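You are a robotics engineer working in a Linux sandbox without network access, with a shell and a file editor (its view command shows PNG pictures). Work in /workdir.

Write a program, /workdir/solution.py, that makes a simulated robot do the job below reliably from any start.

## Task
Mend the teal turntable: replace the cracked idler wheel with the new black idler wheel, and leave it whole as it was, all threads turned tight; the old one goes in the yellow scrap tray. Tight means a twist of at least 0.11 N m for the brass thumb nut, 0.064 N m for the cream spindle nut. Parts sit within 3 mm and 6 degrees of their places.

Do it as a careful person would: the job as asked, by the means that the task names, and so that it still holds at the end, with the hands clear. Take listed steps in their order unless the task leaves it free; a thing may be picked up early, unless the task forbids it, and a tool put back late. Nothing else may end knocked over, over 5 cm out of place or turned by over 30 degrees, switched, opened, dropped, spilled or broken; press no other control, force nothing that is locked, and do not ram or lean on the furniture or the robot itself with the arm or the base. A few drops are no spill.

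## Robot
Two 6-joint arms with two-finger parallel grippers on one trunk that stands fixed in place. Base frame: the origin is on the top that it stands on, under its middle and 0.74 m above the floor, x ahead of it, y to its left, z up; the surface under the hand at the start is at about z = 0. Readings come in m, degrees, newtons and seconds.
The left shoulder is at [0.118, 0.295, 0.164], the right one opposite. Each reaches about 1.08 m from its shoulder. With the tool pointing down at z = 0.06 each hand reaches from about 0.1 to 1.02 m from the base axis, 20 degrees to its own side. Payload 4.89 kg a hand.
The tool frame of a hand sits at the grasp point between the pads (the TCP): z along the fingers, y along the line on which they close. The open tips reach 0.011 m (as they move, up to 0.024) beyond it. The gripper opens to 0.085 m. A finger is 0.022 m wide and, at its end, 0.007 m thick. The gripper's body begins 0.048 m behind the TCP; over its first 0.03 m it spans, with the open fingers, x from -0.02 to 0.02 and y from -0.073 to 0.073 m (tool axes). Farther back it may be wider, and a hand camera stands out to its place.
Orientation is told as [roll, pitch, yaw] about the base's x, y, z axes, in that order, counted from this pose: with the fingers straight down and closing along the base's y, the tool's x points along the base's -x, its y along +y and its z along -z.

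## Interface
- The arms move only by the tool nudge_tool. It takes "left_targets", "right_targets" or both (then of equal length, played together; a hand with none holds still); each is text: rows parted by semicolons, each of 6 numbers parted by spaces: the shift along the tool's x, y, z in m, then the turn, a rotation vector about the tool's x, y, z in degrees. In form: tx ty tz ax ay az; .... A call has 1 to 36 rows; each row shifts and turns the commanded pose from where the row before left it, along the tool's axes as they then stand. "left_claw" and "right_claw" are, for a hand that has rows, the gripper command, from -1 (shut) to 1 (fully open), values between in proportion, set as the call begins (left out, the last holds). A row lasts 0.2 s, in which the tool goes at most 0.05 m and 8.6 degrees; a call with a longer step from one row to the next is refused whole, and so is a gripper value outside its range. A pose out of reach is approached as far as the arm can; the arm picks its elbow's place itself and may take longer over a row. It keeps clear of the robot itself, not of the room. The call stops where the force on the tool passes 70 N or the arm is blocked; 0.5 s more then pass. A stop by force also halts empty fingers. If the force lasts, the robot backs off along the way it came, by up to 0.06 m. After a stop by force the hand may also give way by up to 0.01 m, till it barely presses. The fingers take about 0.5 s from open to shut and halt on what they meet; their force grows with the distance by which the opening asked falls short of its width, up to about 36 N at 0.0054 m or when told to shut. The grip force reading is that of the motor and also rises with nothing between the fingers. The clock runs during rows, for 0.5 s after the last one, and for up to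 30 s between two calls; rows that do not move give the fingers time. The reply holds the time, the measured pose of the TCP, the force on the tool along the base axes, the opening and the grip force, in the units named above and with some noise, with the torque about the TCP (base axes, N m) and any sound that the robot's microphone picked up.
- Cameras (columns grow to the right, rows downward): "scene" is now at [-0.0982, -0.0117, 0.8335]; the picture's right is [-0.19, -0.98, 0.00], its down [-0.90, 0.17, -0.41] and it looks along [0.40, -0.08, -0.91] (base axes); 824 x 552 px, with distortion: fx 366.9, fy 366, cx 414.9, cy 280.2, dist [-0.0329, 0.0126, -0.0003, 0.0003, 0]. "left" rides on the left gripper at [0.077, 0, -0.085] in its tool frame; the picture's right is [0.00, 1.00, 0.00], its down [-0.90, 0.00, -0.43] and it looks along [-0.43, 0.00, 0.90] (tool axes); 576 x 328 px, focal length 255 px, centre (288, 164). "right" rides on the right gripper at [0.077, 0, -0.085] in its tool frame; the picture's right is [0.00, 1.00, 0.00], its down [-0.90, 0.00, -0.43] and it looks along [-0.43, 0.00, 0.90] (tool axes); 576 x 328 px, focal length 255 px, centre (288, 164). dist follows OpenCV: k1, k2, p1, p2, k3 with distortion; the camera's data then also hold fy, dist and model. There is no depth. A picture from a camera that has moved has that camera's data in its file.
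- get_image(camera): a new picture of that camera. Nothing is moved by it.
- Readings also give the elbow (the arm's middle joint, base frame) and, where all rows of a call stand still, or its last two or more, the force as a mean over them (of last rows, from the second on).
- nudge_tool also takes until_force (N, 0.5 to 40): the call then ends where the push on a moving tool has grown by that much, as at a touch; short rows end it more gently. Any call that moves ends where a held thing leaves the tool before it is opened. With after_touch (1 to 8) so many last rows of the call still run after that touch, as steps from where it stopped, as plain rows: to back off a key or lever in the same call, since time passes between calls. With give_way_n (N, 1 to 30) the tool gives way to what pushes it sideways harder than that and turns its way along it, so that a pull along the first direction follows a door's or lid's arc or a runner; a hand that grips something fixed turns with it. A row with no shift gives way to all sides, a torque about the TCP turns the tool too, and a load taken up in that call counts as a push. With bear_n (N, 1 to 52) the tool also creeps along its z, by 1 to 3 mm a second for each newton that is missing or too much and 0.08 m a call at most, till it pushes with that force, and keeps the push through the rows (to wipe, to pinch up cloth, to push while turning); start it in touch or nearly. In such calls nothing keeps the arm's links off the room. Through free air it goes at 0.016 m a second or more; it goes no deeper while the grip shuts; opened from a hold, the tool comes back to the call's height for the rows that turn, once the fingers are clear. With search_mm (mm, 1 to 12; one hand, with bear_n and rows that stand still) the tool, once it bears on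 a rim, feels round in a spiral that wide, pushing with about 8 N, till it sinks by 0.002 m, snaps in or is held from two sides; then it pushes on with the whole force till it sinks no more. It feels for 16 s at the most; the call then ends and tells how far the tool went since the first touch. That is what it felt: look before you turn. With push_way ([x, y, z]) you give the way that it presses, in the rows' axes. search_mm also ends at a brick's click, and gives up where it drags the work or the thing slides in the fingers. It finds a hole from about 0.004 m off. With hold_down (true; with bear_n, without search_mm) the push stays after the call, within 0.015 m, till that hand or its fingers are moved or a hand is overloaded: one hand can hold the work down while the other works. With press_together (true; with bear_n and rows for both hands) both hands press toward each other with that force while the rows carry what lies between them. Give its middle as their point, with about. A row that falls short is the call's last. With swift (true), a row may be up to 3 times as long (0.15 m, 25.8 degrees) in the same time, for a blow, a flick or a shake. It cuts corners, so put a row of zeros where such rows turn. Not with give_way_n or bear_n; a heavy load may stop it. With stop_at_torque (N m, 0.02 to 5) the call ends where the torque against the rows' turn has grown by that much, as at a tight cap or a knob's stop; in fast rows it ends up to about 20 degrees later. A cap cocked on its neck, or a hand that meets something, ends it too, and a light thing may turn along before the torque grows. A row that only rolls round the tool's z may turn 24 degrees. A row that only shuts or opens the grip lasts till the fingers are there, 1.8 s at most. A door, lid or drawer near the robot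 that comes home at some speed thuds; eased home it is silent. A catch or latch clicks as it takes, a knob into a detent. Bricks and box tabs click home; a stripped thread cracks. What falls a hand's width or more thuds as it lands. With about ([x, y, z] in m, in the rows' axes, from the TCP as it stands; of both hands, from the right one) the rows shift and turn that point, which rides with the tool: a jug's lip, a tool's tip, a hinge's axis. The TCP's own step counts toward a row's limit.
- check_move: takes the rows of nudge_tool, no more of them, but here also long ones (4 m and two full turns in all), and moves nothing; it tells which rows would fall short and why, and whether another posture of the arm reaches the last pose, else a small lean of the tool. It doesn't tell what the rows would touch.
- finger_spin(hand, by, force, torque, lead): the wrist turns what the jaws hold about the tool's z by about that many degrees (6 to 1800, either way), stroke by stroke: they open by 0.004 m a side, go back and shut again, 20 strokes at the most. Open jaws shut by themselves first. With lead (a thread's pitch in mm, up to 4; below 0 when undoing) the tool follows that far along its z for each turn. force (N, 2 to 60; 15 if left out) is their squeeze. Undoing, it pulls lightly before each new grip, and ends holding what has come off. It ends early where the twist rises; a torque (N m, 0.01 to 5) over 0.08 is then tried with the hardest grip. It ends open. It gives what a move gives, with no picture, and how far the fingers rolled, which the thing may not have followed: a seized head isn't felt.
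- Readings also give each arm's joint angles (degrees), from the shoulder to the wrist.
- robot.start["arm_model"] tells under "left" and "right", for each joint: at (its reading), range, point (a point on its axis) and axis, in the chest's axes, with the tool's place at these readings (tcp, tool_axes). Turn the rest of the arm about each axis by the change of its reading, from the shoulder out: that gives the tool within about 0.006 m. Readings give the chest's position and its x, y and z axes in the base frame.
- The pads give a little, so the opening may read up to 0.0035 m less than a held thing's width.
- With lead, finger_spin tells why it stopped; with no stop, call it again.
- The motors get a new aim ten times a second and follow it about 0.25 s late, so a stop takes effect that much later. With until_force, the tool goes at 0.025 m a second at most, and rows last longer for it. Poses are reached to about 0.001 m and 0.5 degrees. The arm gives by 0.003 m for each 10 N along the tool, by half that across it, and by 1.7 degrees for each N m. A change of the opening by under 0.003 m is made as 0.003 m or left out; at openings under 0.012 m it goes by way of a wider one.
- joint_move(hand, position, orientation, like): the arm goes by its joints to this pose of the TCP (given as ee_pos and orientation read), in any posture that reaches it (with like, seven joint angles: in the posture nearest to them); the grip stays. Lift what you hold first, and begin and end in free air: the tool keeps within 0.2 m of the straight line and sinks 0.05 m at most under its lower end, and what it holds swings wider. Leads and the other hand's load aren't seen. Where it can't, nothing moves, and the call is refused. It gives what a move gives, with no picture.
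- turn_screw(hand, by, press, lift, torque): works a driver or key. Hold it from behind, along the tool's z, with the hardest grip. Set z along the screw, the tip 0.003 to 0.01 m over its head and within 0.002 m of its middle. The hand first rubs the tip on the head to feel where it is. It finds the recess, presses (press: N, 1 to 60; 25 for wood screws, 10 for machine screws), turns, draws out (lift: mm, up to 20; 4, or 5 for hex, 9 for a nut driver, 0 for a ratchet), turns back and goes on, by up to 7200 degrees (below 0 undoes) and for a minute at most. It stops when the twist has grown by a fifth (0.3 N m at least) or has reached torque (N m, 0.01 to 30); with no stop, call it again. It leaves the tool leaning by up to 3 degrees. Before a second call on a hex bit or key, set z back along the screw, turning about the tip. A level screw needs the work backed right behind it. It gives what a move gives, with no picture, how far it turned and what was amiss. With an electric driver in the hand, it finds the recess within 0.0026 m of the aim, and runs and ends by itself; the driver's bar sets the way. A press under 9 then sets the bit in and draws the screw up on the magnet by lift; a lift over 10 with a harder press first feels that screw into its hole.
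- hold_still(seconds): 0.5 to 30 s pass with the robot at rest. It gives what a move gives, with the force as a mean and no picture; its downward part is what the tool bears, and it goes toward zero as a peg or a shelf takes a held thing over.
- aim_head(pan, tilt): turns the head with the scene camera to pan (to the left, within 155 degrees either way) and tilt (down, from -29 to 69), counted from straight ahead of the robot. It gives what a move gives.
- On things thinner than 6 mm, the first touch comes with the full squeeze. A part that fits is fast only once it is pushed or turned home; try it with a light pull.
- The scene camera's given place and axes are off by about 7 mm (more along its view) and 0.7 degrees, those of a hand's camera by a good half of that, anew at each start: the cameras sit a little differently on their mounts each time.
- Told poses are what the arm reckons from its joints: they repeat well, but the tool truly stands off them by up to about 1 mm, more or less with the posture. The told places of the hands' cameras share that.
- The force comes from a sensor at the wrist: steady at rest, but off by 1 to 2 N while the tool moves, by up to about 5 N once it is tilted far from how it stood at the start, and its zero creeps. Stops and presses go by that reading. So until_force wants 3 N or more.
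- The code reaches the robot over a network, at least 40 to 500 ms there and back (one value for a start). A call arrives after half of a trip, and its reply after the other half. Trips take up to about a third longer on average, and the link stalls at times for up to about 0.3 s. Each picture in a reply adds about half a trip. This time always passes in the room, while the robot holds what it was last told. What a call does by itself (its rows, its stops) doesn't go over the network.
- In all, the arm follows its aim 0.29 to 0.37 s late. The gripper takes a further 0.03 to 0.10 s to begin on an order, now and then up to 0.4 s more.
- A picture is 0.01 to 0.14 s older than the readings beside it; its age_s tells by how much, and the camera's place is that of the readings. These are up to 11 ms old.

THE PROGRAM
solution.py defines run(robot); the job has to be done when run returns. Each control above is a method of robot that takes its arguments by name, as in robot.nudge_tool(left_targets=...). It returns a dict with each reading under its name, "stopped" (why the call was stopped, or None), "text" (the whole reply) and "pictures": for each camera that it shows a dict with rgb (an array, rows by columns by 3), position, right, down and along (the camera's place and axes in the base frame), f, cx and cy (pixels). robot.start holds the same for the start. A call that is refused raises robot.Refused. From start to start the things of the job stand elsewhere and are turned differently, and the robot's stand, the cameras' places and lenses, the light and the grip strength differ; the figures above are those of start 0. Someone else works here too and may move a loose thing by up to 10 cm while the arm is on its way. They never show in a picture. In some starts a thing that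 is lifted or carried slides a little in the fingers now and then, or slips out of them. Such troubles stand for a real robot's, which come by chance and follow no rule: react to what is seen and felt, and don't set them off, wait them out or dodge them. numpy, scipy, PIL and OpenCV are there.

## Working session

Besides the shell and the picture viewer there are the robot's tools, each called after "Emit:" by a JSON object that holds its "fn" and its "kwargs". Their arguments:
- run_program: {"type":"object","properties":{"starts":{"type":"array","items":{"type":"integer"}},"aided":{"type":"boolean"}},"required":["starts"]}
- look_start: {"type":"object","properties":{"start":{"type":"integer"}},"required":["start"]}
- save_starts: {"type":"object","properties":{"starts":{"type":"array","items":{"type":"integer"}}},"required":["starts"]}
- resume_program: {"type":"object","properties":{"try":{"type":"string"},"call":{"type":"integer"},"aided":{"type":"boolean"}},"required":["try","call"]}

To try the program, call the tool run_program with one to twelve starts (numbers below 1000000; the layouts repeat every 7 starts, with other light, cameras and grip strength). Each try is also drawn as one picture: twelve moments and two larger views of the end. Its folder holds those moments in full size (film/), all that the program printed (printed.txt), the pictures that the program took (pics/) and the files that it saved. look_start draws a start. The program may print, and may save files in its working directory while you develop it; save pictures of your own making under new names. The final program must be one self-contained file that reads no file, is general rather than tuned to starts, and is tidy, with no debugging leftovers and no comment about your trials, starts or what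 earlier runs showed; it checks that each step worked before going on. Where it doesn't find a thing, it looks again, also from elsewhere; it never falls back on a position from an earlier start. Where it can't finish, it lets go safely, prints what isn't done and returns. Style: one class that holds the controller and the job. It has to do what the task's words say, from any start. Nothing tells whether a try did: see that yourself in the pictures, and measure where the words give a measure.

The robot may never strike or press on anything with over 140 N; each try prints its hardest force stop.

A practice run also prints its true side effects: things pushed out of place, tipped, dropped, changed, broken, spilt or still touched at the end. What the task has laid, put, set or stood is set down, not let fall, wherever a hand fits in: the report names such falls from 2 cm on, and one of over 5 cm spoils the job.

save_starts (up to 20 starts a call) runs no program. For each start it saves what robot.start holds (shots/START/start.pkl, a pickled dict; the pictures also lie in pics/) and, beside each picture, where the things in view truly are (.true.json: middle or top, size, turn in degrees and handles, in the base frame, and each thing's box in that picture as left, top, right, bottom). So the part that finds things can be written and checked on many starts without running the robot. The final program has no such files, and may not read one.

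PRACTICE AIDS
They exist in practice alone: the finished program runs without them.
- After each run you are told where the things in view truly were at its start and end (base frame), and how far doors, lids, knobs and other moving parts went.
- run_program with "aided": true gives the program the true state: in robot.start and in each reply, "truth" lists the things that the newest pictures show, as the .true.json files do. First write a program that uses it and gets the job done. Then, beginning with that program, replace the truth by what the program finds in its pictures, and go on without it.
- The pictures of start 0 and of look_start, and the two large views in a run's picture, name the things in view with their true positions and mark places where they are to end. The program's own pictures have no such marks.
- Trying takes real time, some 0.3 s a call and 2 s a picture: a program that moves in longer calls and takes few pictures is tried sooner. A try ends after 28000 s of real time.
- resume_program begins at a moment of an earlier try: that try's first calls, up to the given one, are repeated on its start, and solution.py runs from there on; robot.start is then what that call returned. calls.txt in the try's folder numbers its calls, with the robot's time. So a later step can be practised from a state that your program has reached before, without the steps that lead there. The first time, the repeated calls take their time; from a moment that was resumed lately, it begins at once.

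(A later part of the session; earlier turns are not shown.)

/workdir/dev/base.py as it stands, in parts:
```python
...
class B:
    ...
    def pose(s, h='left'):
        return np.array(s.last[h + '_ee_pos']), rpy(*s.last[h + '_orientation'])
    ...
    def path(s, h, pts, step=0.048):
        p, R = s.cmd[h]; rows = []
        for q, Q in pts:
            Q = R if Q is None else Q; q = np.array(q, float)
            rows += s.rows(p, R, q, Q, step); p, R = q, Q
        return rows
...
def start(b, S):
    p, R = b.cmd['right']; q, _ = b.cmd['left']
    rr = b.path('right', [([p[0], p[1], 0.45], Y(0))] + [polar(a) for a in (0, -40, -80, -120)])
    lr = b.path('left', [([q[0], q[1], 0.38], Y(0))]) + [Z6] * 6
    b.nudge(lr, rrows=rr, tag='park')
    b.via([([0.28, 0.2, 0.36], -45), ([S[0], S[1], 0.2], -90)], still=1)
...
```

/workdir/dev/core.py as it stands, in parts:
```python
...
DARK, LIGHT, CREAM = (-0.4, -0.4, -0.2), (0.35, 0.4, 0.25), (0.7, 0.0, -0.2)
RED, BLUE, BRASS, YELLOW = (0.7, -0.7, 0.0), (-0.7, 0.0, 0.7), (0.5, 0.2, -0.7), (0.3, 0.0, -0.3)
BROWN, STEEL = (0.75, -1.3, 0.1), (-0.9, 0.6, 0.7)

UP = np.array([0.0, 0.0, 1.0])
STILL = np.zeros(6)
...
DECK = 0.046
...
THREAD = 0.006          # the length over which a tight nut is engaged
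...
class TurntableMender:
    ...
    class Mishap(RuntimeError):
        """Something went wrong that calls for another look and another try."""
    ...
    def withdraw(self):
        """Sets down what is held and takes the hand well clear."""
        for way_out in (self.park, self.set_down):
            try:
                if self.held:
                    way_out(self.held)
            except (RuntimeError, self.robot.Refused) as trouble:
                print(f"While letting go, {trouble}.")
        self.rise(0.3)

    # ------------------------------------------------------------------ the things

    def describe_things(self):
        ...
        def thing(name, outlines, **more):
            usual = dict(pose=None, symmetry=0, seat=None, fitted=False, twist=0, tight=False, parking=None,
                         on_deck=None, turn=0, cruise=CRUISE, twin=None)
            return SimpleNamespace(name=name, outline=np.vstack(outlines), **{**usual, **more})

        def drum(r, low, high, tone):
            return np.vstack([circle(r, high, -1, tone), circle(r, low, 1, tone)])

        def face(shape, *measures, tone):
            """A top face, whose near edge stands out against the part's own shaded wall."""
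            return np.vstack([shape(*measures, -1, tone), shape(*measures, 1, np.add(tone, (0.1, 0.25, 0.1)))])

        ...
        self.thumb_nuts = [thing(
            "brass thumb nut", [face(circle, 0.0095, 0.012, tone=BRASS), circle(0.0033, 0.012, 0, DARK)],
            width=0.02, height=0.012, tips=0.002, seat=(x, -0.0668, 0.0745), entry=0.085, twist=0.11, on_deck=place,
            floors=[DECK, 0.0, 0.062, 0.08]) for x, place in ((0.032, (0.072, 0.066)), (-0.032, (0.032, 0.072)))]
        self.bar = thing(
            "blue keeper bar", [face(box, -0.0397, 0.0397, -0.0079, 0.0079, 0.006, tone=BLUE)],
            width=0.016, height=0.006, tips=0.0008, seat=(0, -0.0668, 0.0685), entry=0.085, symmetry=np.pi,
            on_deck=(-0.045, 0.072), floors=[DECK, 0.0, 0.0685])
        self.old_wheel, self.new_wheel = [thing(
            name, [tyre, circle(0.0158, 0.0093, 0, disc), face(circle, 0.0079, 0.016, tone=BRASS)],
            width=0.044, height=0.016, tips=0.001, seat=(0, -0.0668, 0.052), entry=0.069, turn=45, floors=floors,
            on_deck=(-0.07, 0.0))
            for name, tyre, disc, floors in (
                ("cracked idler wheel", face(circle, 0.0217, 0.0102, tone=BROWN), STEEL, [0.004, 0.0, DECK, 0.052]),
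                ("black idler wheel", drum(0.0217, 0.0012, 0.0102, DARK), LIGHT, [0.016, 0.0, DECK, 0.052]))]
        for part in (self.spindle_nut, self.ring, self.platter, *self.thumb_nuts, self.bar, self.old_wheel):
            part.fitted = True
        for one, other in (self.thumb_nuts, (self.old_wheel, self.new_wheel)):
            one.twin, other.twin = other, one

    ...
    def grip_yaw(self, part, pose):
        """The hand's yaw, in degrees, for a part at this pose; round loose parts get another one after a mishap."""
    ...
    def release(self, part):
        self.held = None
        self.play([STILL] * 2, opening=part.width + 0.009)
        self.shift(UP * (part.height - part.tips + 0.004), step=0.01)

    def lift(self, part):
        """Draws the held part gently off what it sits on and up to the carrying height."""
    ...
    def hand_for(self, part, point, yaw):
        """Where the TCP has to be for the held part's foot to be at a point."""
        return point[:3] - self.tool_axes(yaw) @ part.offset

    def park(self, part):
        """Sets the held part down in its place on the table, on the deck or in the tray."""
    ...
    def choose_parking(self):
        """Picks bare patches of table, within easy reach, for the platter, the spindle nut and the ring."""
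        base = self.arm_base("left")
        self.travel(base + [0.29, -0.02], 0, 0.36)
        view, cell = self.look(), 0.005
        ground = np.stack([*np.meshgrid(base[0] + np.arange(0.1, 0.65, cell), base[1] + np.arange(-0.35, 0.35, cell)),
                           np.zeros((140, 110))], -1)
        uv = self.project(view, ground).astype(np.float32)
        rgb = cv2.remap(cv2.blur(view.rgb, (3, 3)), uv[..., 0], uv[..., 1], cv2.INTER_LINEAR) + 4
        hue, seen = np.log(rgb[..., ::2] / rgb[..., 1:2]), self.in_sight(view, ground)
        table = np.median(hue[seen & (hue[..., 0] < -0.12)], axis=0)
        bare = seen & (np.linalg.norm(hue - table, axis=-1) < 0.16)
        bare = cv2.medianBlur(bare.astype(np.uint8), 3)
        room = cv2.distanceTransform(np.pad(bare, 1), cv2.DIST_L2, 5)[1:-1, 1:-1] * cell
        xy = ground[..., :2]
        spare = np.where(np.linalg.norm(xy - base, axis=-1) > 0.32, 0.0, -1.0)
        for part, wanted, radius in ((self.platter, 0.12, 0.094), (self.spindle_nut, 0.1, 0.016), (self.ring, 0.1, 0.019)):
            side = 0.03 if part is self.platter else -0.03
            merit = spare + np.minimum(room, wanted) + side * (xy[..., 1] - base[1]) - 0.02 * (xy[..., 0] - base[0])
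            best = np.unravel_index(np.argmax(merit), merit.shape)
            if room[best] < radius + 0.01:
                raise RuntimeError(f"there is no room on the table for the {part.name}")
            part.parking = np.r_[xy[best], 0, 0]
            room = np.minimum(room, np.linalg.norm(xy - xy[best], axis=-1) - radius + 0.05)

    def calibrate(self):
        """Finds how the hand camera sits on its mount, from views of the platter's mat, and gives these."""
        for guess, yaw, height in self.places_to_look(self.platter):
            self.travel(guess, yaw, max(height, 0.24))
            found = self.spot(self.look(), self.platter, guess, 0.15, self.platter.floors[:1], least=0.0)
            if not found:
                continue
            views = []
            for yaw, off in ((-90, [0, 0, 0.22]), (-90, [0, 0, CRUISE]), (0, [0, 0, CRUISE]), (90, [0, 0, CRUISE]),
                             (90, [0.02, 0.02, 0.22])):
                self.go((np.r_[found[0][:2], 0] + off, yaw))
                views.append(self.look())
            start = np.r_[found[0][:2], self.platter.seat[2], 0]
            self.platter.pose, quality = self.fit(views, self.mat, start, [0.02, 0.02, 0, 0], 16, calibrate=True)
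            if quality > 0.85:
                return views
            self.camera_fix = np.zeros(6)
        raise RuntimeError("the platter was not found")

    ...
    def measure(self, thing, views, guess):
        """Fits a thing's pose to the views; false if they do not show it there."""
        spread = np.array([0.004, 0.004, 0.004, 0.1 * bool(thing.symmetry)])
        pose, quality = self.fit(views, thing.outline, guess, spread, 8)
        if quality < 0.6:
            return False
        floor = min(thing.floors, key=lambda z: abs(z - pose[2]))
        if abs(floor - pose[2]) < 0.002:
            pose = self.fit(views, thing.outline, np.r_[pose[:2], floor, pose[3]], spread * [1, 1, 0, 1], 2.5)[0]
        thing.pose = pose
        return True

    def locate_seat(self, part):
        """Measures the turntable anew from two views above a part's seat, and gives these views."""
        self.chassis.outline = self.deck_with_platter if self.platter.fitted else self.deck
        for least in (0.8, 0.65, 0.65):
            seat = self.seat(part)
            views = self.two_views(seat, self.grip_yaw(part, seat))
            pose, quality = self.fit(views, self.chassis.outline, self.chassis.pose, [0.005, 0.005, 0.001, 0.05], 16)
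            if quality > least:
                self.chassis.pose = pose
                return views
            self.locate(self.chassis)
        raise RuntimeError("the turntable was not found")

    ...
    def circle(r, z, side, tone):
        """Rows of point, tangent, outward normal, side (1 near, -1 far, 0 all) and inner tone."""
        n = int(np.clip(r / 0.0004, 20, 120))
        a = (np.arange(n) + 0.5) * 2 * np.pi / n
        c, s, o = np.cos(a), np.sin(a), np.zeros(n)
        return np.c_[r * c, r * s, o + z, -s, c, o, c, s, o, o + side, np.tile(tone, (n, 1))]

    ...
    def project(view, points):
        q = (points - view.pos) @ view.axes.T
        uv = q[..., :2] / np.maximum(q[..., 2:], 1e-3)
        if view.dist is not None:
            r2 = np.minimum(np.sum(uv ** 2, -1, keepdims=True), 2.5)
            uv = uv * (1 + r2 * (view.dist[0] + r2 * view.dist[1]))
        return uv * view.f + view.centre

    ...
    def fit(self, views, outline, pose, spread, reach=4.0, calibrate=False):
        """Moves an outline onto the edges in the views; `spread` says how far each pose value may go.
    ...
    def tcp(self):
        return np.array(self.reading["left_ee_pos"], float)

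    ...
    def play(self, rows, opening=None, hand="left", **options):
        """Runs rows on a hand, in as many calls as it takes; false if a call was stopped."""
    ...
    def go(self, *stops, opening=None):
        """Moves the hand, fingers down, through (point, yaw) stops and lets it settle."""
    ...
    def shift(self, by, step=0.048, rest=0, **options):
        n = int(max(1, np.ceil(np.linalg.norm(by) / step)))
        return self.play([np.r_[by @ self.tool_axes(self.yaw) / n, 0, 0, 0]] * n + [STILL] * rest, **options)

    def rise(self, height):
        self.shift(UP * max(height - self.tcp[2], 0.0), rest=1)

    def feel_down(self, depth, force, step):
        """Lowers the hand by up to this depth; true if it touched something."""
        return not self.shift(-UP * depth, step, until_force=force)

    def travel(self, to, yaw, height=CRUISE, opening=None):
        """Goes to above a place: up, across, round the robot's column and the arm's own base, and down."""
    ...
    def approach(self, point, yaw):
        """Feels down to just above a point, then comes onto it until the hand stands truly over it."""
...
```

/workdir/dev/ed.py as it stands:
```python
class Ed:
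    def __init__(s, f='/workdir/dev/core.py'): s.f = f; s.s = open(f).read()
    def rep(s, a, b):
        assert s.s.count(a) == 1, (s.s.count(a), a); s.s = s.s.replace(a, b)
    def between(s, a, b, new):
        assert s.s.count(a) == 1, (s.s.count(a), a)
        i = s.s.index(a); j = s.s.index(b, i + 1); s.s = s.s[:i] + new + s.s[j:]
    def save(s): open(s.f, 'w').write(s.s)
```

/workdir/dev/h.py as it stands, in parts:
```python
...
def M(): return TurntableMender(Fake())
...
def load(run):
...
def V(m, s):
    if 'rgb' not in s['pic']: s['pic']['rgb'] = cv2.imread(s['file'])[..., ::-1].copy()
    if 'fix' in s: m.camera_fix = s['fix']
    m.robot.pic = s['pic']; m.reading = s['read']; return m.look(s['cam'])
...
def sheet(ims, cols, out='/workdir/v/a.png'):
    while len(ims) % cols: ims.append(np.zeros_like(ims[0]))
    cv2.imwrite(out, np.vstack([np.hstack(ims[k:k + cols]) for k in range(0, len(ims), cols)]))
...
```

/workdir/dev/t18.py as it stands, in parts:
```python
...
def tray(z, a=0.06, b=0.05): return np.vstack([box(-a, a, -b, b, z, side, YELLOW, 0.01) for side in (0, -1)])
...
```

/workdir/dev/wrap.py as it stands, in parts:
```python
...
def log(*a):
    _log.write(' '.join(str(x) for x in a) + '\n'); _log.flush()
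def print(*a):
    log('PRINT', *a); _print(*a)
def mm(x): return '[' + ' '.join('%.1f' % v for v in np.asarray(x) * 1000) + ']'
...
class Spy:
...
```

```bash
cd /workdir; grep -h "parking" runs/015_start*/log.txt; python3 - <<'EOF'
import json,glob
for s in range(7):
    f=glob.glob(f'/workdir/shots/{s}/pics/*scene*.true.json') or glob.glob(f'/workdir/shots/{s}/**/*scene*.true.json',recursive=True)
    T=json.load(open(f[0])); T=T if isinstance(T,list) else T.get('things',T)
    for t in T:
        if 'leaflet' in t['name']: print(s,{k:v for k,v in t.items() if k!='box'})
EOF
```

```text
2 t9 travel<choose_parking<choose_parking [349.4 400.3 359.8] 0.0 -0.1 0.0 j-24 F -0.7 -1.2 -0.5 T -0.02 o85.2 0
3  pic 0 choose_parking<choose_parking<get_ready
     parking ['[370.0 514.9]', '[380.0 364.9]', '[435.0 379.9]']
2 t10 travel<choose_parking<choose_parking [350.3 399.1 360.3] -0.1 -0.1 0.0 j-23 F 0.2 0.2 0.2 T -0.02 o85.1 0
3  pic 0 choose_parking<choose_parking<get_ready
     parking ['[365.1 520.0]', '[365.1 320.0]', '[435.1 320.0]']
2 t9 travel<choose_parking<choose_parking [350.3 399.0 360.5] -0.1 -0.1 0.0 j-23 F 0.8 -0.2 0.8 T 0.0 o85.1 0
3  pic 0 choose_parking<choose_parking<get_ready
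     parking ['[365.1 525.1]', '[365.1 315.1]', '[425.1 345.1]']
2 t9 travel<choose_parking<choose_parking [349.4 400.1 359.8] 0.0 -0.1 -0.1 j-24 F 0.7 0.7 -0.2 T 0.01 o85.3 0
3  pic 0 choose_parking<choose_parking<get_ready
     parking ['[365.1 520.0]', '[375.1 350.0]', '[425.1 390.0]']
2 t9 travel<choose_parking<choose_parking [349.8 400.5 359.6] 0.0 -0.1 0.0 j-24 F 0.7 -0.1 0.1 T -0.01 o85.1 0
3  pic 0 choose_parking<choose_parking<get_ready
     parking ['[364.8 520.1]', '[369.8 330.1]', '[434.8 345.1]']
2 t9 travel<choose_parking<choose_parking [350.4 399.4 360.3] -0.1 -0.1 0.0 j-23 F 0.3 -0.1 -0.4 T 0.03 o85.2 0
3  pic 0 choose_parking<choose_parking<get_ready
     parking ['[365.1 519.9]', '[370.1 339.9]', '[425.1 379.9]']
2 t10 travel<choose_parking<choose_parking [350.0 400.1 360.2] 0.0 0.0 0.0 j-24 F 0.6 0.4 0.6 T 0.0 o85.2 0
3  pic 0 choose_parking<choose_parking<get_ready
     parking ['[365.0 525.1]', '[370.0 330.1]', '[435.0 345.1]']
2 t10 travel<choose_parking<choose_parking [349.8 400.4 359.9] 0.0 0.0 0.0 j-24 F 0.6 0.0 0.3 T 0.02 o85.1 0
3  pic 0 choose_parking<choose_parking<get_ready
     parking ['[365.2 530.0]', '[380.2 370.0]', '[435.2 400.0]']
2 t10 travel<choose_parking<choose_parking [350.3 399.2 360.3] -0.1 -0.1 -0.1 j-24 F 0.7 -0.4 -0.4 T 0.0 o85.2 0
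3  pic 0 choose_parking<choose_parking<get_ready
     parking ['[364.9 525.1]', '[364.9 320.1]', '[429.9 335.1]']
2 t10 travel<choose_parking<choose_parking [350.3 399.5 359.4] 0.0 -0.1 0.0 j-23 F -0.6 1.0 0.2 T 0.0 o85.2 0
3  pic 0 choose_parking<choose_parking<get_ready
     parking ['[364.8 520.0]', '[359.8 305.0]', '[419.8 335.0]']
2 t9 travel<choose_parking<choose_parking [350.3 399.9 359.9] -0.1 0.0 0.1 j-23 F 0.4 0.2 -0.3 T 0.01 o85.3 0
3  pic 0 choose_parking<choose_parking<get_ready
     parking ['[370.2 509.9]', '[375.2 354.9]', '[435.2 379.9]']
2 t9 travel<choose_parking<choose_parking [350.4 399.9 359.6] -0.1 -0.1 0.0 j-24 F 0.8 0.0 0.0 T 0.01 o85.2 0
3  pic 0 choose_parking<choose_parking<get_ready
     parking ['[370.1 510.2]', '[370.1 325.2]', '[425.1 365.2]']
0 {'name': 'turntable leaflet', 'centre': [0.457, 0.027, 0.133], 'size': [0.42, 0.193, 0.265], 'yaw': -88.0, 'tilt': 0, 'foot_top_z': [0.0, 0.265]}
1 {'name': 'turntable leaflet', 'centre': [0.434, 0.023, 0.133], 'size': [0.42, 0.193, 0.265], 'yaw': -93.0, 'tilt': 0, 'foot_top_z': [0.0, 0.265]}
2 {'name': 'turntable leaflet', 'centre': [0.447, 0.029, 0.133], 'size': [0.42, 0.193, 0.265], 'yaw': -87.0, 'tilt': 0, 'foot_top_z': [0.0, 0.265]}
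3 {'name': 'turntable leaflet', 'centre': [0.452, 0.059, 0.133], 'size': [0.42, 0.193, 0.265], 'yaw': -83.0, 'tilt': 0, 'foot_top_z': [0.0, 0.265]}
4 {'name': 'turntable leaflet', 'centre': [0.444, 0.014, 0.133], 'size': [0.42, 0.193, 0.265], 'yaw': -90.0, 'tilt': 0, 'foot_top_z': [0.0, 0.265]}
5 {'name': 'turntable leaflet', 'centre': [0.45, 0.005, 0.133], 'size': [0.42, 0.193, 0.265], 'yaw': -91.0, 'tilt': 0, 'foot_top_z': [0.0, 0.265]}
6 {'name': 'turntable leaflet', 'centre': [0.454, 0.035, 0.133], 'size': [0.42, 0.193, 0.265], 'yaw': -95.0, 'tilt': 0, 'foot_top_z': [0.0, 0.265]}
```

```bash
cd /workdir/dev; cat > t21.py <<'EOF'
from h import *
import re
ims=[]
for run in ('015_start24','015_start32'):
    m=M(); S=load(run); v=V(m,S[0]); im=np.clip(v.rgb[...,::-1],0,255).astype(np.uint8).copy()
    l=[l for l in open(f'/workdir/runs/{run}/log.txt') if 'parking [' in l][0]
    for p,r in zip(re.findall(r"'\[(.*?)\]'",l),(0.094,0.016,0.019)):
        p=np.r_[np.array(p.split(),float)/1000,0]
        for rr in (r,0.1):
            for q in m.project(v,p+m.circle(rr,0,0,DARK)[:,:3]): cv2.circle(im,tuple(np.round(q).astype(int)),1,(0,255,255) if rr==r else (255,0,255),-1)
    ims.append(cv2.resize(im,None,fx=1.3,fy=1.3))
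sheet(ims,2)
EOF
python3 t21.py
```

```text
(no output)
```

View /workdir/v/a.png

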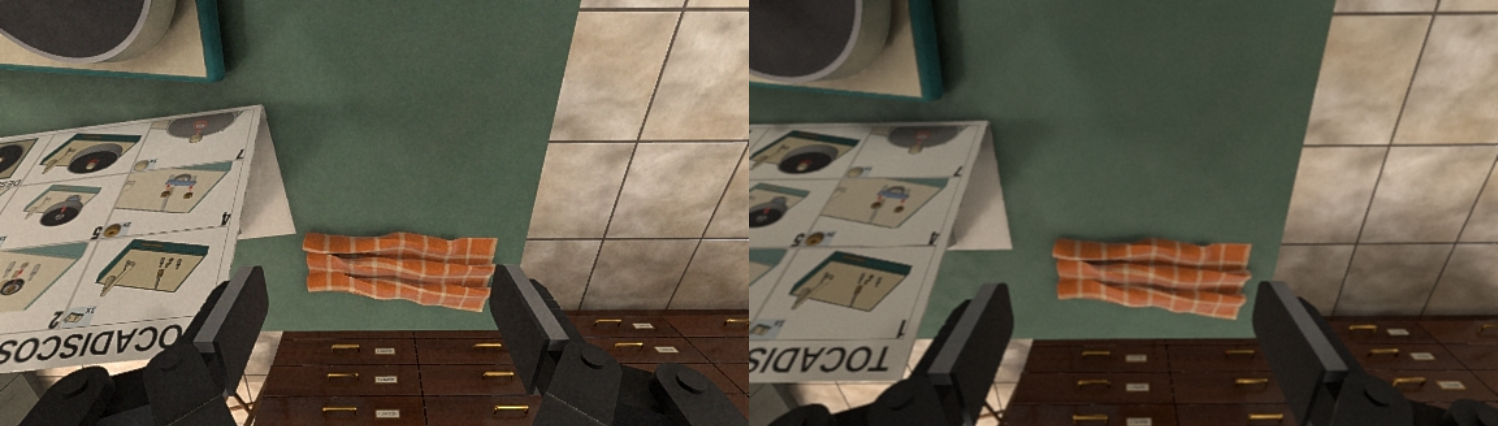

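```bash
cd /workdir/dev; cat > t22.py <<'EOF'
from h import *
def back(v, uv, z):
    d = np.r_[(np.array(uv) - v.centre) / v.f, 1] @ v.axes
    return v.pos + d * (z - v.pos[2]) / d[2]
m = M(); S = load('015_start24'); m.camera_fix = S[-1]['fix']; s = dict(S[0]); s['fix'] = S[-1]['fix']; v = V(m, s)
print(back(v, (261 / 1.3, 104 / 1.3), 0), back(v, (296 / 1.3, 235 / 1.3), 0))
im = np.clip(v.rgb[..., ::-1], 0, 255).astype(np.uint8).copy()
c = np.array([0.452, 0.059]); a = np.array([np.cos(np.radians(-83)), np.sin(np.radians(-83))]); n = np.array([-a[1], a[0]])
for off, col in ((0, (0, 0, 255)), (0.03, (0, 255, 0)), (0.06, (255, 0, 0))):
    P = np.array([np.r_[c - .21 * a - .0965 * n, 0], np.r_[c - .21 * a + off * n, .265], np.r_[c + .1 * a + off * n, .265]])
    cv2.polylines(im, [np.round(m.project(v, P)).astype(np.int32)], False, col, 1)
v2 = V(m, S[1]); im2 = np.clip(v2.rgb[..., ::-1], 0, 255).astype(np.uint8).copy()
for off, col in ((0, (0, 0, 255)), (0.03, (0, 255, 0)), (0.06, (255, 0, 0))):
    P = np.array([np.r_[c - .21 * a - .0965 * n, 0], np.r_[c - .21 * a + off * n, .265], np.r_[c + .21 * a + off * n, .265], np.r_[c + .21 * a - .0965 * n, 0]])
    cv2.polylines(im2, [np.round(m.project(v2, P)).astype(np.int32)], False, col, 1)
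sheet([cv2.resize(im, (969, 552)), im2[:, 150:700].copy()][:1], 1); cv2.imwrite('/workdir/v/a.png', np.hstack([cv2.resize(im, (969, 552)), im2[:, 150:650]]))
EOF
python3 t22.py
```

```text
[0.33285601 0.25475229 0.        ] [0.52843921 0.28073813 0.        ]
```

View /workdir/v/a.png

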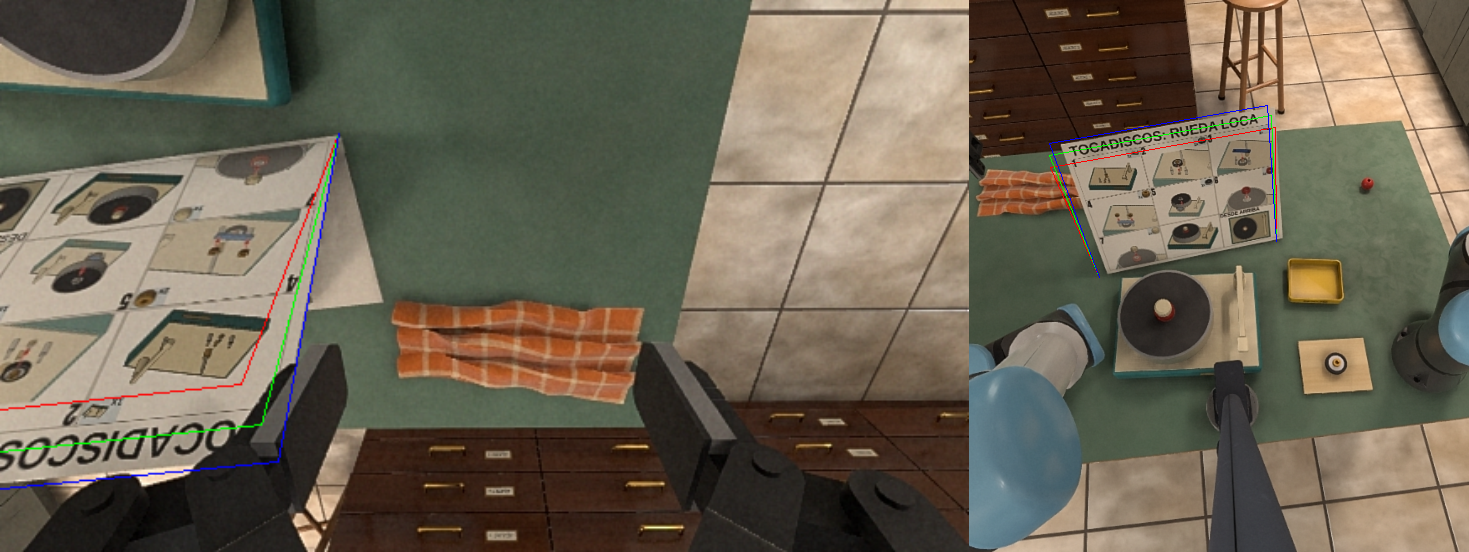

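```bash
cd /workdir/dev; cp core.py core_015.py; cat > e22.py <<'EOF'
from ed import Ed
e = Ed()
e.rep("BROWN, STEEL = (0.75, -1.3, 0.1), (-0.9, 0.6, 0.7)", "BROWN, TAN, STEEL = (1.2, -1.9, 0.55), (0.6, 0.1, 0.1), (-0.9, 0.6, 0.7)")
e.between("        self.old_wheel, self.new_wheel = [thing(", "        for part in (self.spindle_nut, self.ring, self.platter, *self.thumb_nuts", '''        brown_tyre = np.vstack([circle(0.0217, 0.0102, -1, BROWN), circle(0.0217, 0.0102, 1, TAN)])
        self.old_wheel, self.new_wheel = [thing(
            name, [tyre, circle(0.0158, 0.0093, 0, disc), face(circle, 0.0079, 0.016, tone=BRASS)],
            width=0.044, height=0.016, tips=0.001, seat=(0, -0.0668, 0.052), entry=0.069, turn=45, floors=floors,
            on_deck=(-0.07, 0.0))
            for name, tyre, disc, floors in (
                ("cracked idler wheel", brown_tyre, STEEL, [0.004, 0.0, DECK, 0.052]),
                ("black idler wheel", drum(0.0217, 0.0012, 0.0102, DARK), LIGHT, [0.016, 0.0, DECK, 0.052]))]
''')
e.between("        floor = min(thing.floors, key=", "    def locate_seat(", '''        floor = min(thing.floors, key=lambda z: abs(z - pose[2]))
        resting, as_resting = self.fit(views, thing.outline, np.r_[pose[:2], floor, pose[3]], spread * [1, 1, 0, 1], 2.5)
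        thing.pose = resting if abs(floor - pose[2]) < 0.002 and as_resting > quality - 0.12 else pose
        return True

''')
e.between("        spare = np.where(np.linalg.norm(xy - base", "    def calibrate(self):", '''        outward = np.where(np.linalg.norm(xy - base, axis=-1) > 0.305, xy @ [-0.3, 1.0], -np.inf)
        for part, least, wanted, berth in ((self.platter, 0.1, 0.11, 0.135), (self.ring, 0.04, 0.08, 0.07),
                                           (self.spindle_nut, 0.04, 0.08, 0.07)):
            best = np.unravel_index(np.argmax(outward + 5 * np.minimum(room, wanted)), room.shape)
            if room[best] < least:
                raise RuntimeError(f"there is no room on the table for the {part.name}")
            part.parking = np.r_[xy[best], 0, 0]
            room = np.minimum(room, 0.08 + 3 * (np.linalg.norm(xy - xy[best], axis=-1) - berth))

''')
e.rep('''        """Picks bare patches of table, within easy reach, for the platter, the spindle nut and the ring."""''',
      '''        """Picks bare patches of table for the platter, the ring and the spindle nut: within easy reach,
        a berth apart, and well to the left of where the work goes on."""''')
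e.rep('''        """Sets down what is held and takes the hand well clear."""''', '''        """Sets down what is held, lets go and takes the hand well clear."""''')
e.rep('''                print(f"While letting go, {trouble}.")
        self.rise(0.3)''', '''                print(f"While letting go, {trouble}.")
        self.held = None
        self.play([STILL] * 2, opening=self.reading["left_opening"] + 0.009)
        self.rise(0.3)''')
e.save()
EOF
python3 e22.py; cat > t21.py <<'EOF'
from h import *
ims=[]
for run in ['015_start%d'%k for k in range(24,36)]+['014_start%d'%k for k in range(14,24)]:
    m=M(); S=load(run); s=S[0]; v=V(m,s); m.travel=lambda *a,**k:None
    m.choose_parking(); print(run,[ (p.parking[:2]*1000).round().tolist() for p in (m.platter,m.ring,m.spindle_nut)])
    im=np.clip(v.rgb[...,::-1],0,255).astype(np.uint8).copy()
    for p,r in ((m.platter,0.094),(m.spindle_nut,0.016),(m.ring,0.019)):
        for q in m.project(v,p.parking[:3]+m.circle(r,0,0,DARK)[:,:3]): cv2.circle(im,tuple(np.round(q).astype(int)),1,(0,255,255),-1)
    if len(ims)<4: ims.append(im)
sheet(ims,2)
EOF
python3 t21.py
```

```text
Traceback (most recent call last):
  File "/workdir/dev/t21.py", line 5, in <module>
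    m.choose_parking(); print(run,[ (p.parking[:2]*1000).round().tolist() for p in (m.platter,m.ring,m.spindle_nut)])
    ~~~~~~~~~~~~~~~~^^
  File "/workdir/dev/core.py", line 433, in choose_parking
    raise RuntimeError(f"there is no room on the table for the {part.name}")
RuntimeError: there is no room on the table for the red centre ring
```

View /workdir/v/a.png

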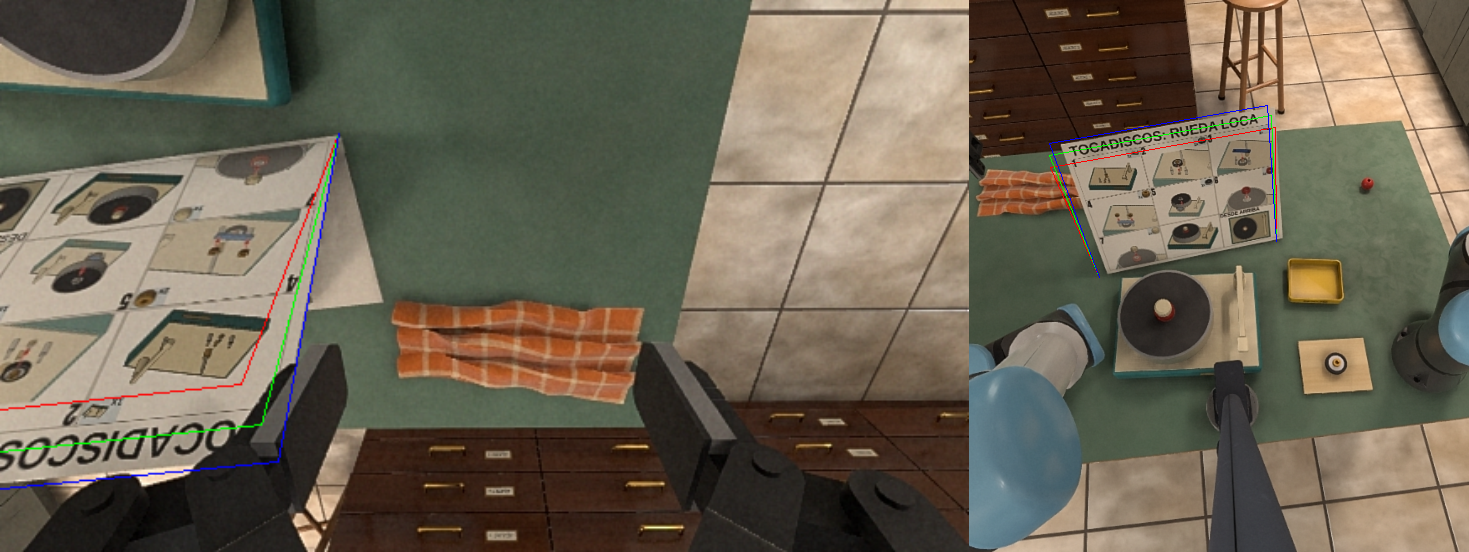

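```bash
cd /workdir/dev; cat > e23.py <<'EOF'
from ed import Ed
e = Ed()
e.between("        outward = np.where(np.linalg.norm(xy - base", "    def calibrate(self):", '''        room[np.linalg.norm(xy - base, axis=-1) < 0.305] = 0
        for part, least, wanted, berth in ((self.platter, 0.1, 0.11, 0.135), (self.ring, 0.04, 0.08, 0.07),
                                           (self.spindle_nut, 0.04, 0.08, 0.07)):
            free = room > least
            if not free.any():
                raise RuntimeError(f"there is no room on the table for the {part.name}")
            place = xy[free][np.argmax(xy[free] @ [-0.3, 1.0] + 5 * np.minimum(room[free], wanted))]
            part.parking = np.r_[place, 0, 0]
            room[np.linalg.norm(xy - place, axis=-1) < berth] = 0

''')
e.save()
EOF
python3 e23.py; python3 t21.py
```

```text
015_start24 [[350.0, 525.0], [475.0, 585.0], [435.0, 420.0]]
015_start25 [[345.0, 530.0], [475.0, 570.0], [455.0, 450.0]]
015_start26 [[345.0, 535.0], [475.0, 585.0], [445.0, 440.0]]
015_start27 [[345.0, 530.0], [470.0, 585.0], [440.0, 430.0]]
015_start28 [[345.0, 530.0], [475.0, 575.0], [450.0, 445.0]]
015_start29 [[345.0, 530.0], [470.0, 585.0], [445.0, 435.0]]
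015_start30 [[345.0, 535.0], [475.0, 575.0], [455.0, 455.0]]
015_start31 [[345.0, 540.0], [475.0, 590.0], [445.0, 445.0]]
015_start32 [[345.0, 535.0], [475.0, 585.0], [450.0, 450.0]]
015_start33 [[345.0, 530.0], [470.0, 585.0], [440.0, 430.0]]
015_start34 [[350.0, 520.0], [475.0, 575.0], [450.0, 425.0]]
015_start35 [[350.0, 520.0], [475.0, 575.0], [435.0, 415.0]]
014_start14 [[350.0, 520.0], [475.0, 580.0], [435.0, 415.0]]
014_start15 [[350.0, 525.0], [475.0, 580.0], [445.0, 425.0]]
014_start16 [[345.0, 535.0], [475.0, 580.0], [450.0, 450.0]]
014_start17 [[345.0, 530.0], [470.0, 585.0], [445.0, 435.0]]
014_start18 [[345.0, 530.0], [475.0, 575.0], [450.0, 445.0]]
014_start19 [[350.0, 525.0], [475.0, 580.0], [435.0, 420.0]]
014_start20 [[345.0, 530.0], [475.0, 580.0], [445.0, 435.0]]
014_start21 [[350.0, 520.0], [475.0, 575.0], [435.0, 415.0]]
014_start22 [[345.0, 540.0], [475.0, 590.0], [445.0, 445.0]]
014_start23 [[345.0, 530.0], [475.0, 570.0], [450.0, 445.0]]
```

View /workdir/v/a.png

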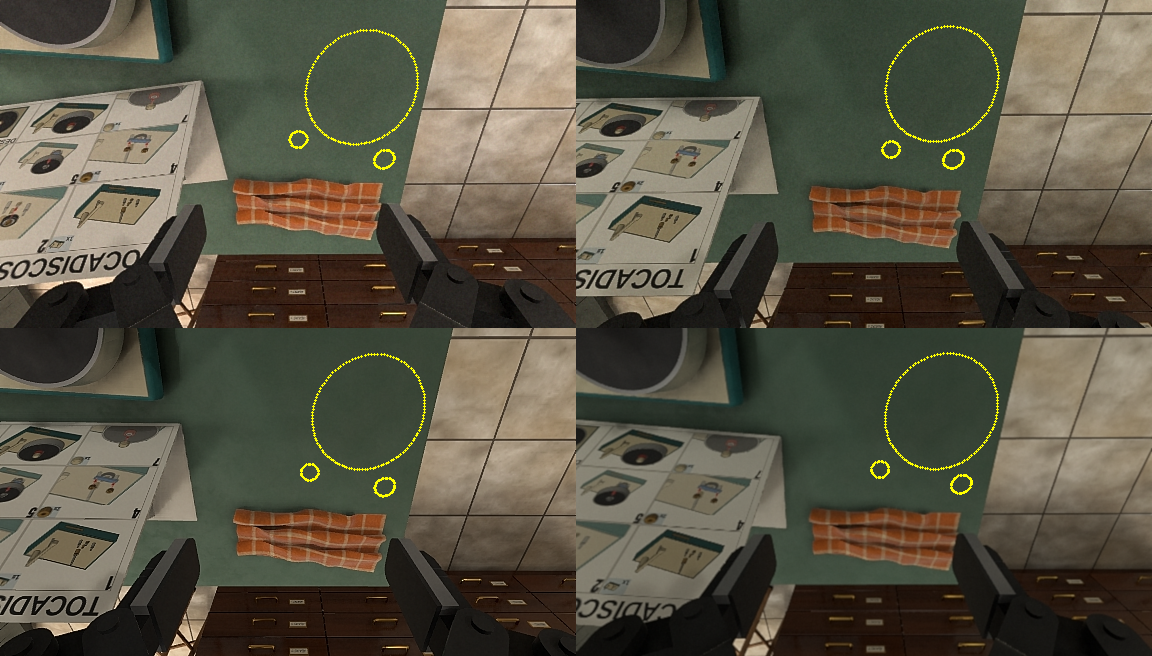

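```bash
cd /workdir/dev; sed -i 's/xy\[free\] @ \[-0.3, 1.0\] + 5 \* np.minimum/xy[free] @ [-0.3, 1.0] + 15 * np.minimum/' core.py; python3 t21.py
```

```text
015_start24 [[350.0, 525.0], [435.0, 420.0], [365.0, 390.0]]
015_start25 [[345.0, 530.0], [455.0, 450.0], [365.0, 395.0]]
015_start26 [[345.0, 535.0], [445.0, 440.0], [365.0, 400.0]]
015_start27 [[345.0, 530.0], [440.0, 430.0], [365.0, 395.0]]
015_start28 [[345.0, 530.0], [450.0, 445.0], [365.0, 395.0]]
015_start29 [[345.0, 530.0], [445.0, 435.0], [365.0, 395.0]]
015_start30 [[345.0, 535.0], [455.0, 455.0], [365.0, 400.0]]
015_start31 [[345.0, 540.0], [445.0, 445.0], [365.0, 405.0]]
015_start32 [[345.0, 535.0], [450.0, 450.0], [365.0, 400.0]]
015_start33 [[345.0, 530.0], [440.0, 430.0], [365.0, 395.0]]
015_start34 [[350.0, 520.0], [450.0, 425.0], [365.0, 385.0]]
015_start35 [[350.0, 520.0], [435.0, 415.0], [365.0, 385.0]]
014_start14 [[350.0, 520.0], [435.0, 415.0], [365.0, 385.0]]
014_start15 [[350.0, 525.0], [445.0, 425.0], [365.0, 390.0]]
014_start16 [[345.0, 535.0], [450.0, 450.0], [365.0, 400.0]]
014_start17 [[345.0, 530.0], [445.0, 435.0], [365.0, 395.0]]
014_start18 [[345.0, 530.0], [450.0, 445.0], [365.0, 395.0]]
014_start19 [[350.0, 525.0], [435.0, 420.0], [365.0, 390.0]]
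014_start20 [[345.0, 530.0], [445.0, 435.0], [365.0, 395.0]]
014_start21 [[350.0, 520.0], [435.0, 415.0], [365.0, 385.0]]
014_start22 [[345.0, 540.0], [445.0, 445.0], [365.0, 405.0]]
014_start23 [[345.0, 530.0], [450.0, 445.0], [365.0, 395.0]]
```

```bash
cd /workdir; cat runs/01[45]_start*/log.txt | grep -E "^[0-9]+ t[0-9]+ (insert<put_on|set_down)" > /tmp/a.txt; echo insert: $(grep -c "insert<" /tmp/a.txt) nostop: $(grep "insert<" /tmp/a.txt | grep -vc "stopped"); grep "insert<" /tmp/a.txt | grep -v stopped | head -5 | cut -c1-160; echo setdown: $(grep -c "set_down<" /tmp/a.txt) stops: $(grep "set_down<" /tmp/a.txt | grep -c "stopped") releases: $(cat runs/01[45]_start*/log.txt | grep -c "release<set_down"); grep "set_down<" /tmp/a.txt | grep -o "stopped in row [0-9]*" | sort | uniq -c | sort -k5 -n; cat runs/01[45]_start*/log.txt | grep -c "Trying again"
```

```text
insert: 174 nostop: 0
setdown: 318 stops: 159 releases: 318
      5 stopped in row 6
    103 stopped in row 7
     49 stopped in row 8
      2 stopped in row 9
4
```

```bash
cd /workdir/dev; cat > e24.py <<'EOF'
from ed import Ed
e = Ed()
e.rep('''        self.approach(point + UP * (part.height - part.tips + 0.003), yaw)
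        if self.feel_down(self.tcp[2] - point[2], 5, 0.004):
''', '''        above = point + UP * (part.height - part.tips + 0.003)
        if not self.approach(above, yaw) or self.feel_down(self.tcp[2] - point[2], 5, 0.004):
''')
e.rep('''        elif part.on_deck:
            part.parking''', '''        elif part.on_deck:
            if self.mishaps:
                self.locate_seat(part)
            part.parking''')
e.between("        gap = part.pose[2] - (floor or 0.0)", "    # ------------------------------------------------------------------ threads", '''        gap = part.pose[2] - (floor or 0.0)
        rests = self.feel_down(max(gap - 0.01, 0.001), 5, 0.005) or self.feel_down(0.018, 3, 0.002)
        if floor is not None and (not rests or part.pose[2] > floor + 0.009):
            raise self.Mishap(f"the {part.name} did not come to rest in its place")
        self.release(part)

    def insert(self, part):
        """Puts the held part on its peg and lets go of it there; if it does not go on, sets it aside again."""
        for _ in range(2):
            if self.lower_home(part):
                part.fitted = True
                return self.release(part)
            self.lift(part)
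        self.park(part)

    def lower_home(self, part):
        """Brings the held part over its peg and feels down; true if it comes to rest at the right height."""
        if part is not self.platter:
            self.locate_seat(part)
        seat = self.seat(part)
        home, yaw = seat[2] + (THREAD if part.twist else 0), self.grip_yaw(part, seat)
        if part is self.platter:
            self.travel(seat, yaw, part.cruise)
        self.check_hold(part)
        if not (self.approach(self.hand_for(part, np.r_[seat[:2], part.entry + 0.004], yaw), yaw)
                and self.feel_down(part.pose[2] - home + 0.005, 6, 0.003 if part is self.platter else 0.0015)):
            return False
        if part.pose[2] > home + 0.002:
            self.check_hold(part)
        if part.pose[2] > home + 0.0025:
            self.play([STILL] * 2, bear_n=8, search_mm=3)
        return part.pose[2] < home + 0.0025

''')
e.between("    def approach(self, point, yaw):", "    def clear_right_arm", '''    def approach(self, point, yaw):
        """Feels down to just above a point, then settles truly onto it; false if something is in the way."""
        if self.tcp[2] > point[2] + 0.008 and self.feel_down(self.tcp[2] - point[2] - 0.004, 6, 0.005):
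            return False
        for _ in range(4):
            self.go((point + UP * 0.004, yaw), (point, yaw))
            if np.linalg.norm((self.tcp - point)[:2]) < 0.00035 and abs(self.yaw - yaw) < 0.45:
                break
        return True

''')
e.save()
EOF
python3 e24.py
cat > faults.py <<'EOF'

class Faulty(Dev):
    def setup(s):
        s.rng = np.random.default_rng(int(abs(s.robot.start['pictures']['scene']['position'][0]) * 1e7) % 100000)
        names = ['off_brass', 'off_platter', 'tray', 'new_wheel', 'ins_wheel', 'take_bar', 'take_nut', 'ins_nut', 'ins_platter', 'ins_ring', 'drop_nut', 'drop_ring', 'drop_bar', 'take_platter']
        s.todo = {n for n in names if s.rng.random() < 0.42}; log('PRINT faults', sorted(s.todo))
    def fire(s, name, lo=0.04, hi=0.09):
        if name not in s.todo: return None
        s.todo.remove(name); a = s.rng.uniform(0, 6.283); d = np.array([np.cos(a), np.sin(a), 0, 0]) * s.rng.uniform(lo, hi)
        log('PRINT FAULT', name, mm(d[:2])); return d
    def move_all(s, d):
        s.chassis.pose = s.chassis.pose + d
        for p in (s.spindle_nut, s.ring, s.platter, *s.thumb_nuts, s.bar, s.old_wheel, s.new_wheel):
            if p.pose is not None and p is not s.held and p.pose[2] > 0.04: p.pose = p.pose + d
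    def take(s, part):
        if part.fitted:
            d = s.fire({'brass thumb nut': 'off_brass', 'platter': 'off_platter'}.get(part.name), 0.03, 0.06)
            if d is not None: s.move_all(d)
        else:
            d = s.fire({'black idler wheel': 'new_wheel', 'blue keeper bar': 'take_bar', 'brass thumb nut': 'take_nut', 'platter': 'take_platter'}.get(part.name), 0.03, 0.05 if part.on_deck else 0.08)
            if d is not None: part.pose = part.pose + d
        super().take(part)
    def locate(s, thing):
        super().locate(thing)
        if thing is s.tray and s.held:
            d = s.fire('tray')
            if d is not None: s.tray.pose = s.tray.pose + d
    def check_hold(s, part):
        super().check_hold(part)
    def locate_seat(s, part):
        v = super().locate_seat(part)
        if s.held or part is s.platter and not part.fitted and s.thumb_nuts[1].tight:
            d = s.fire({'black idler wheel': 'ins_wheel', 'brass thumb nut': 'ins_nut', 'platter': 'ins_platter', 'red centre ring': 'ins_ring'}.get(part.name), 0.02, 0.05)
            if d is not None: s.move_all(d)
        return v
    def rise(s, height):
        p = s.held
        if p and p.parking is not None and np.linalg.norm(p.pose[:2] - p.parking[:2]) < 0.03 and s.fire({'brass thumb nut': 'drop_nut', 'red centre ring': 'drop_ring', 'blue keeper bar': 'drop_bar'}.get(p.name)) is not None:
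            s.shift(UP * 0.035); s.play([STILL] * 2, opening=p.width + 0.006)
        super().rise(height)
def run(robot):
    spy = Spy(robot); m = spy.m = Faulty(spy); m.setup()
    try: m.run()
    except Exception: print(traceback.format_exc())
    pickle.dump(spy.shots, open('shots.pkl', 'wb'))
EOF
cat core.py wrap.py faults.py > ../solution.py; cd /tmp && python3 -c "
import sys; sys.path.insert(0,'/workdir'); import solution"
```

```text
(no output)
```

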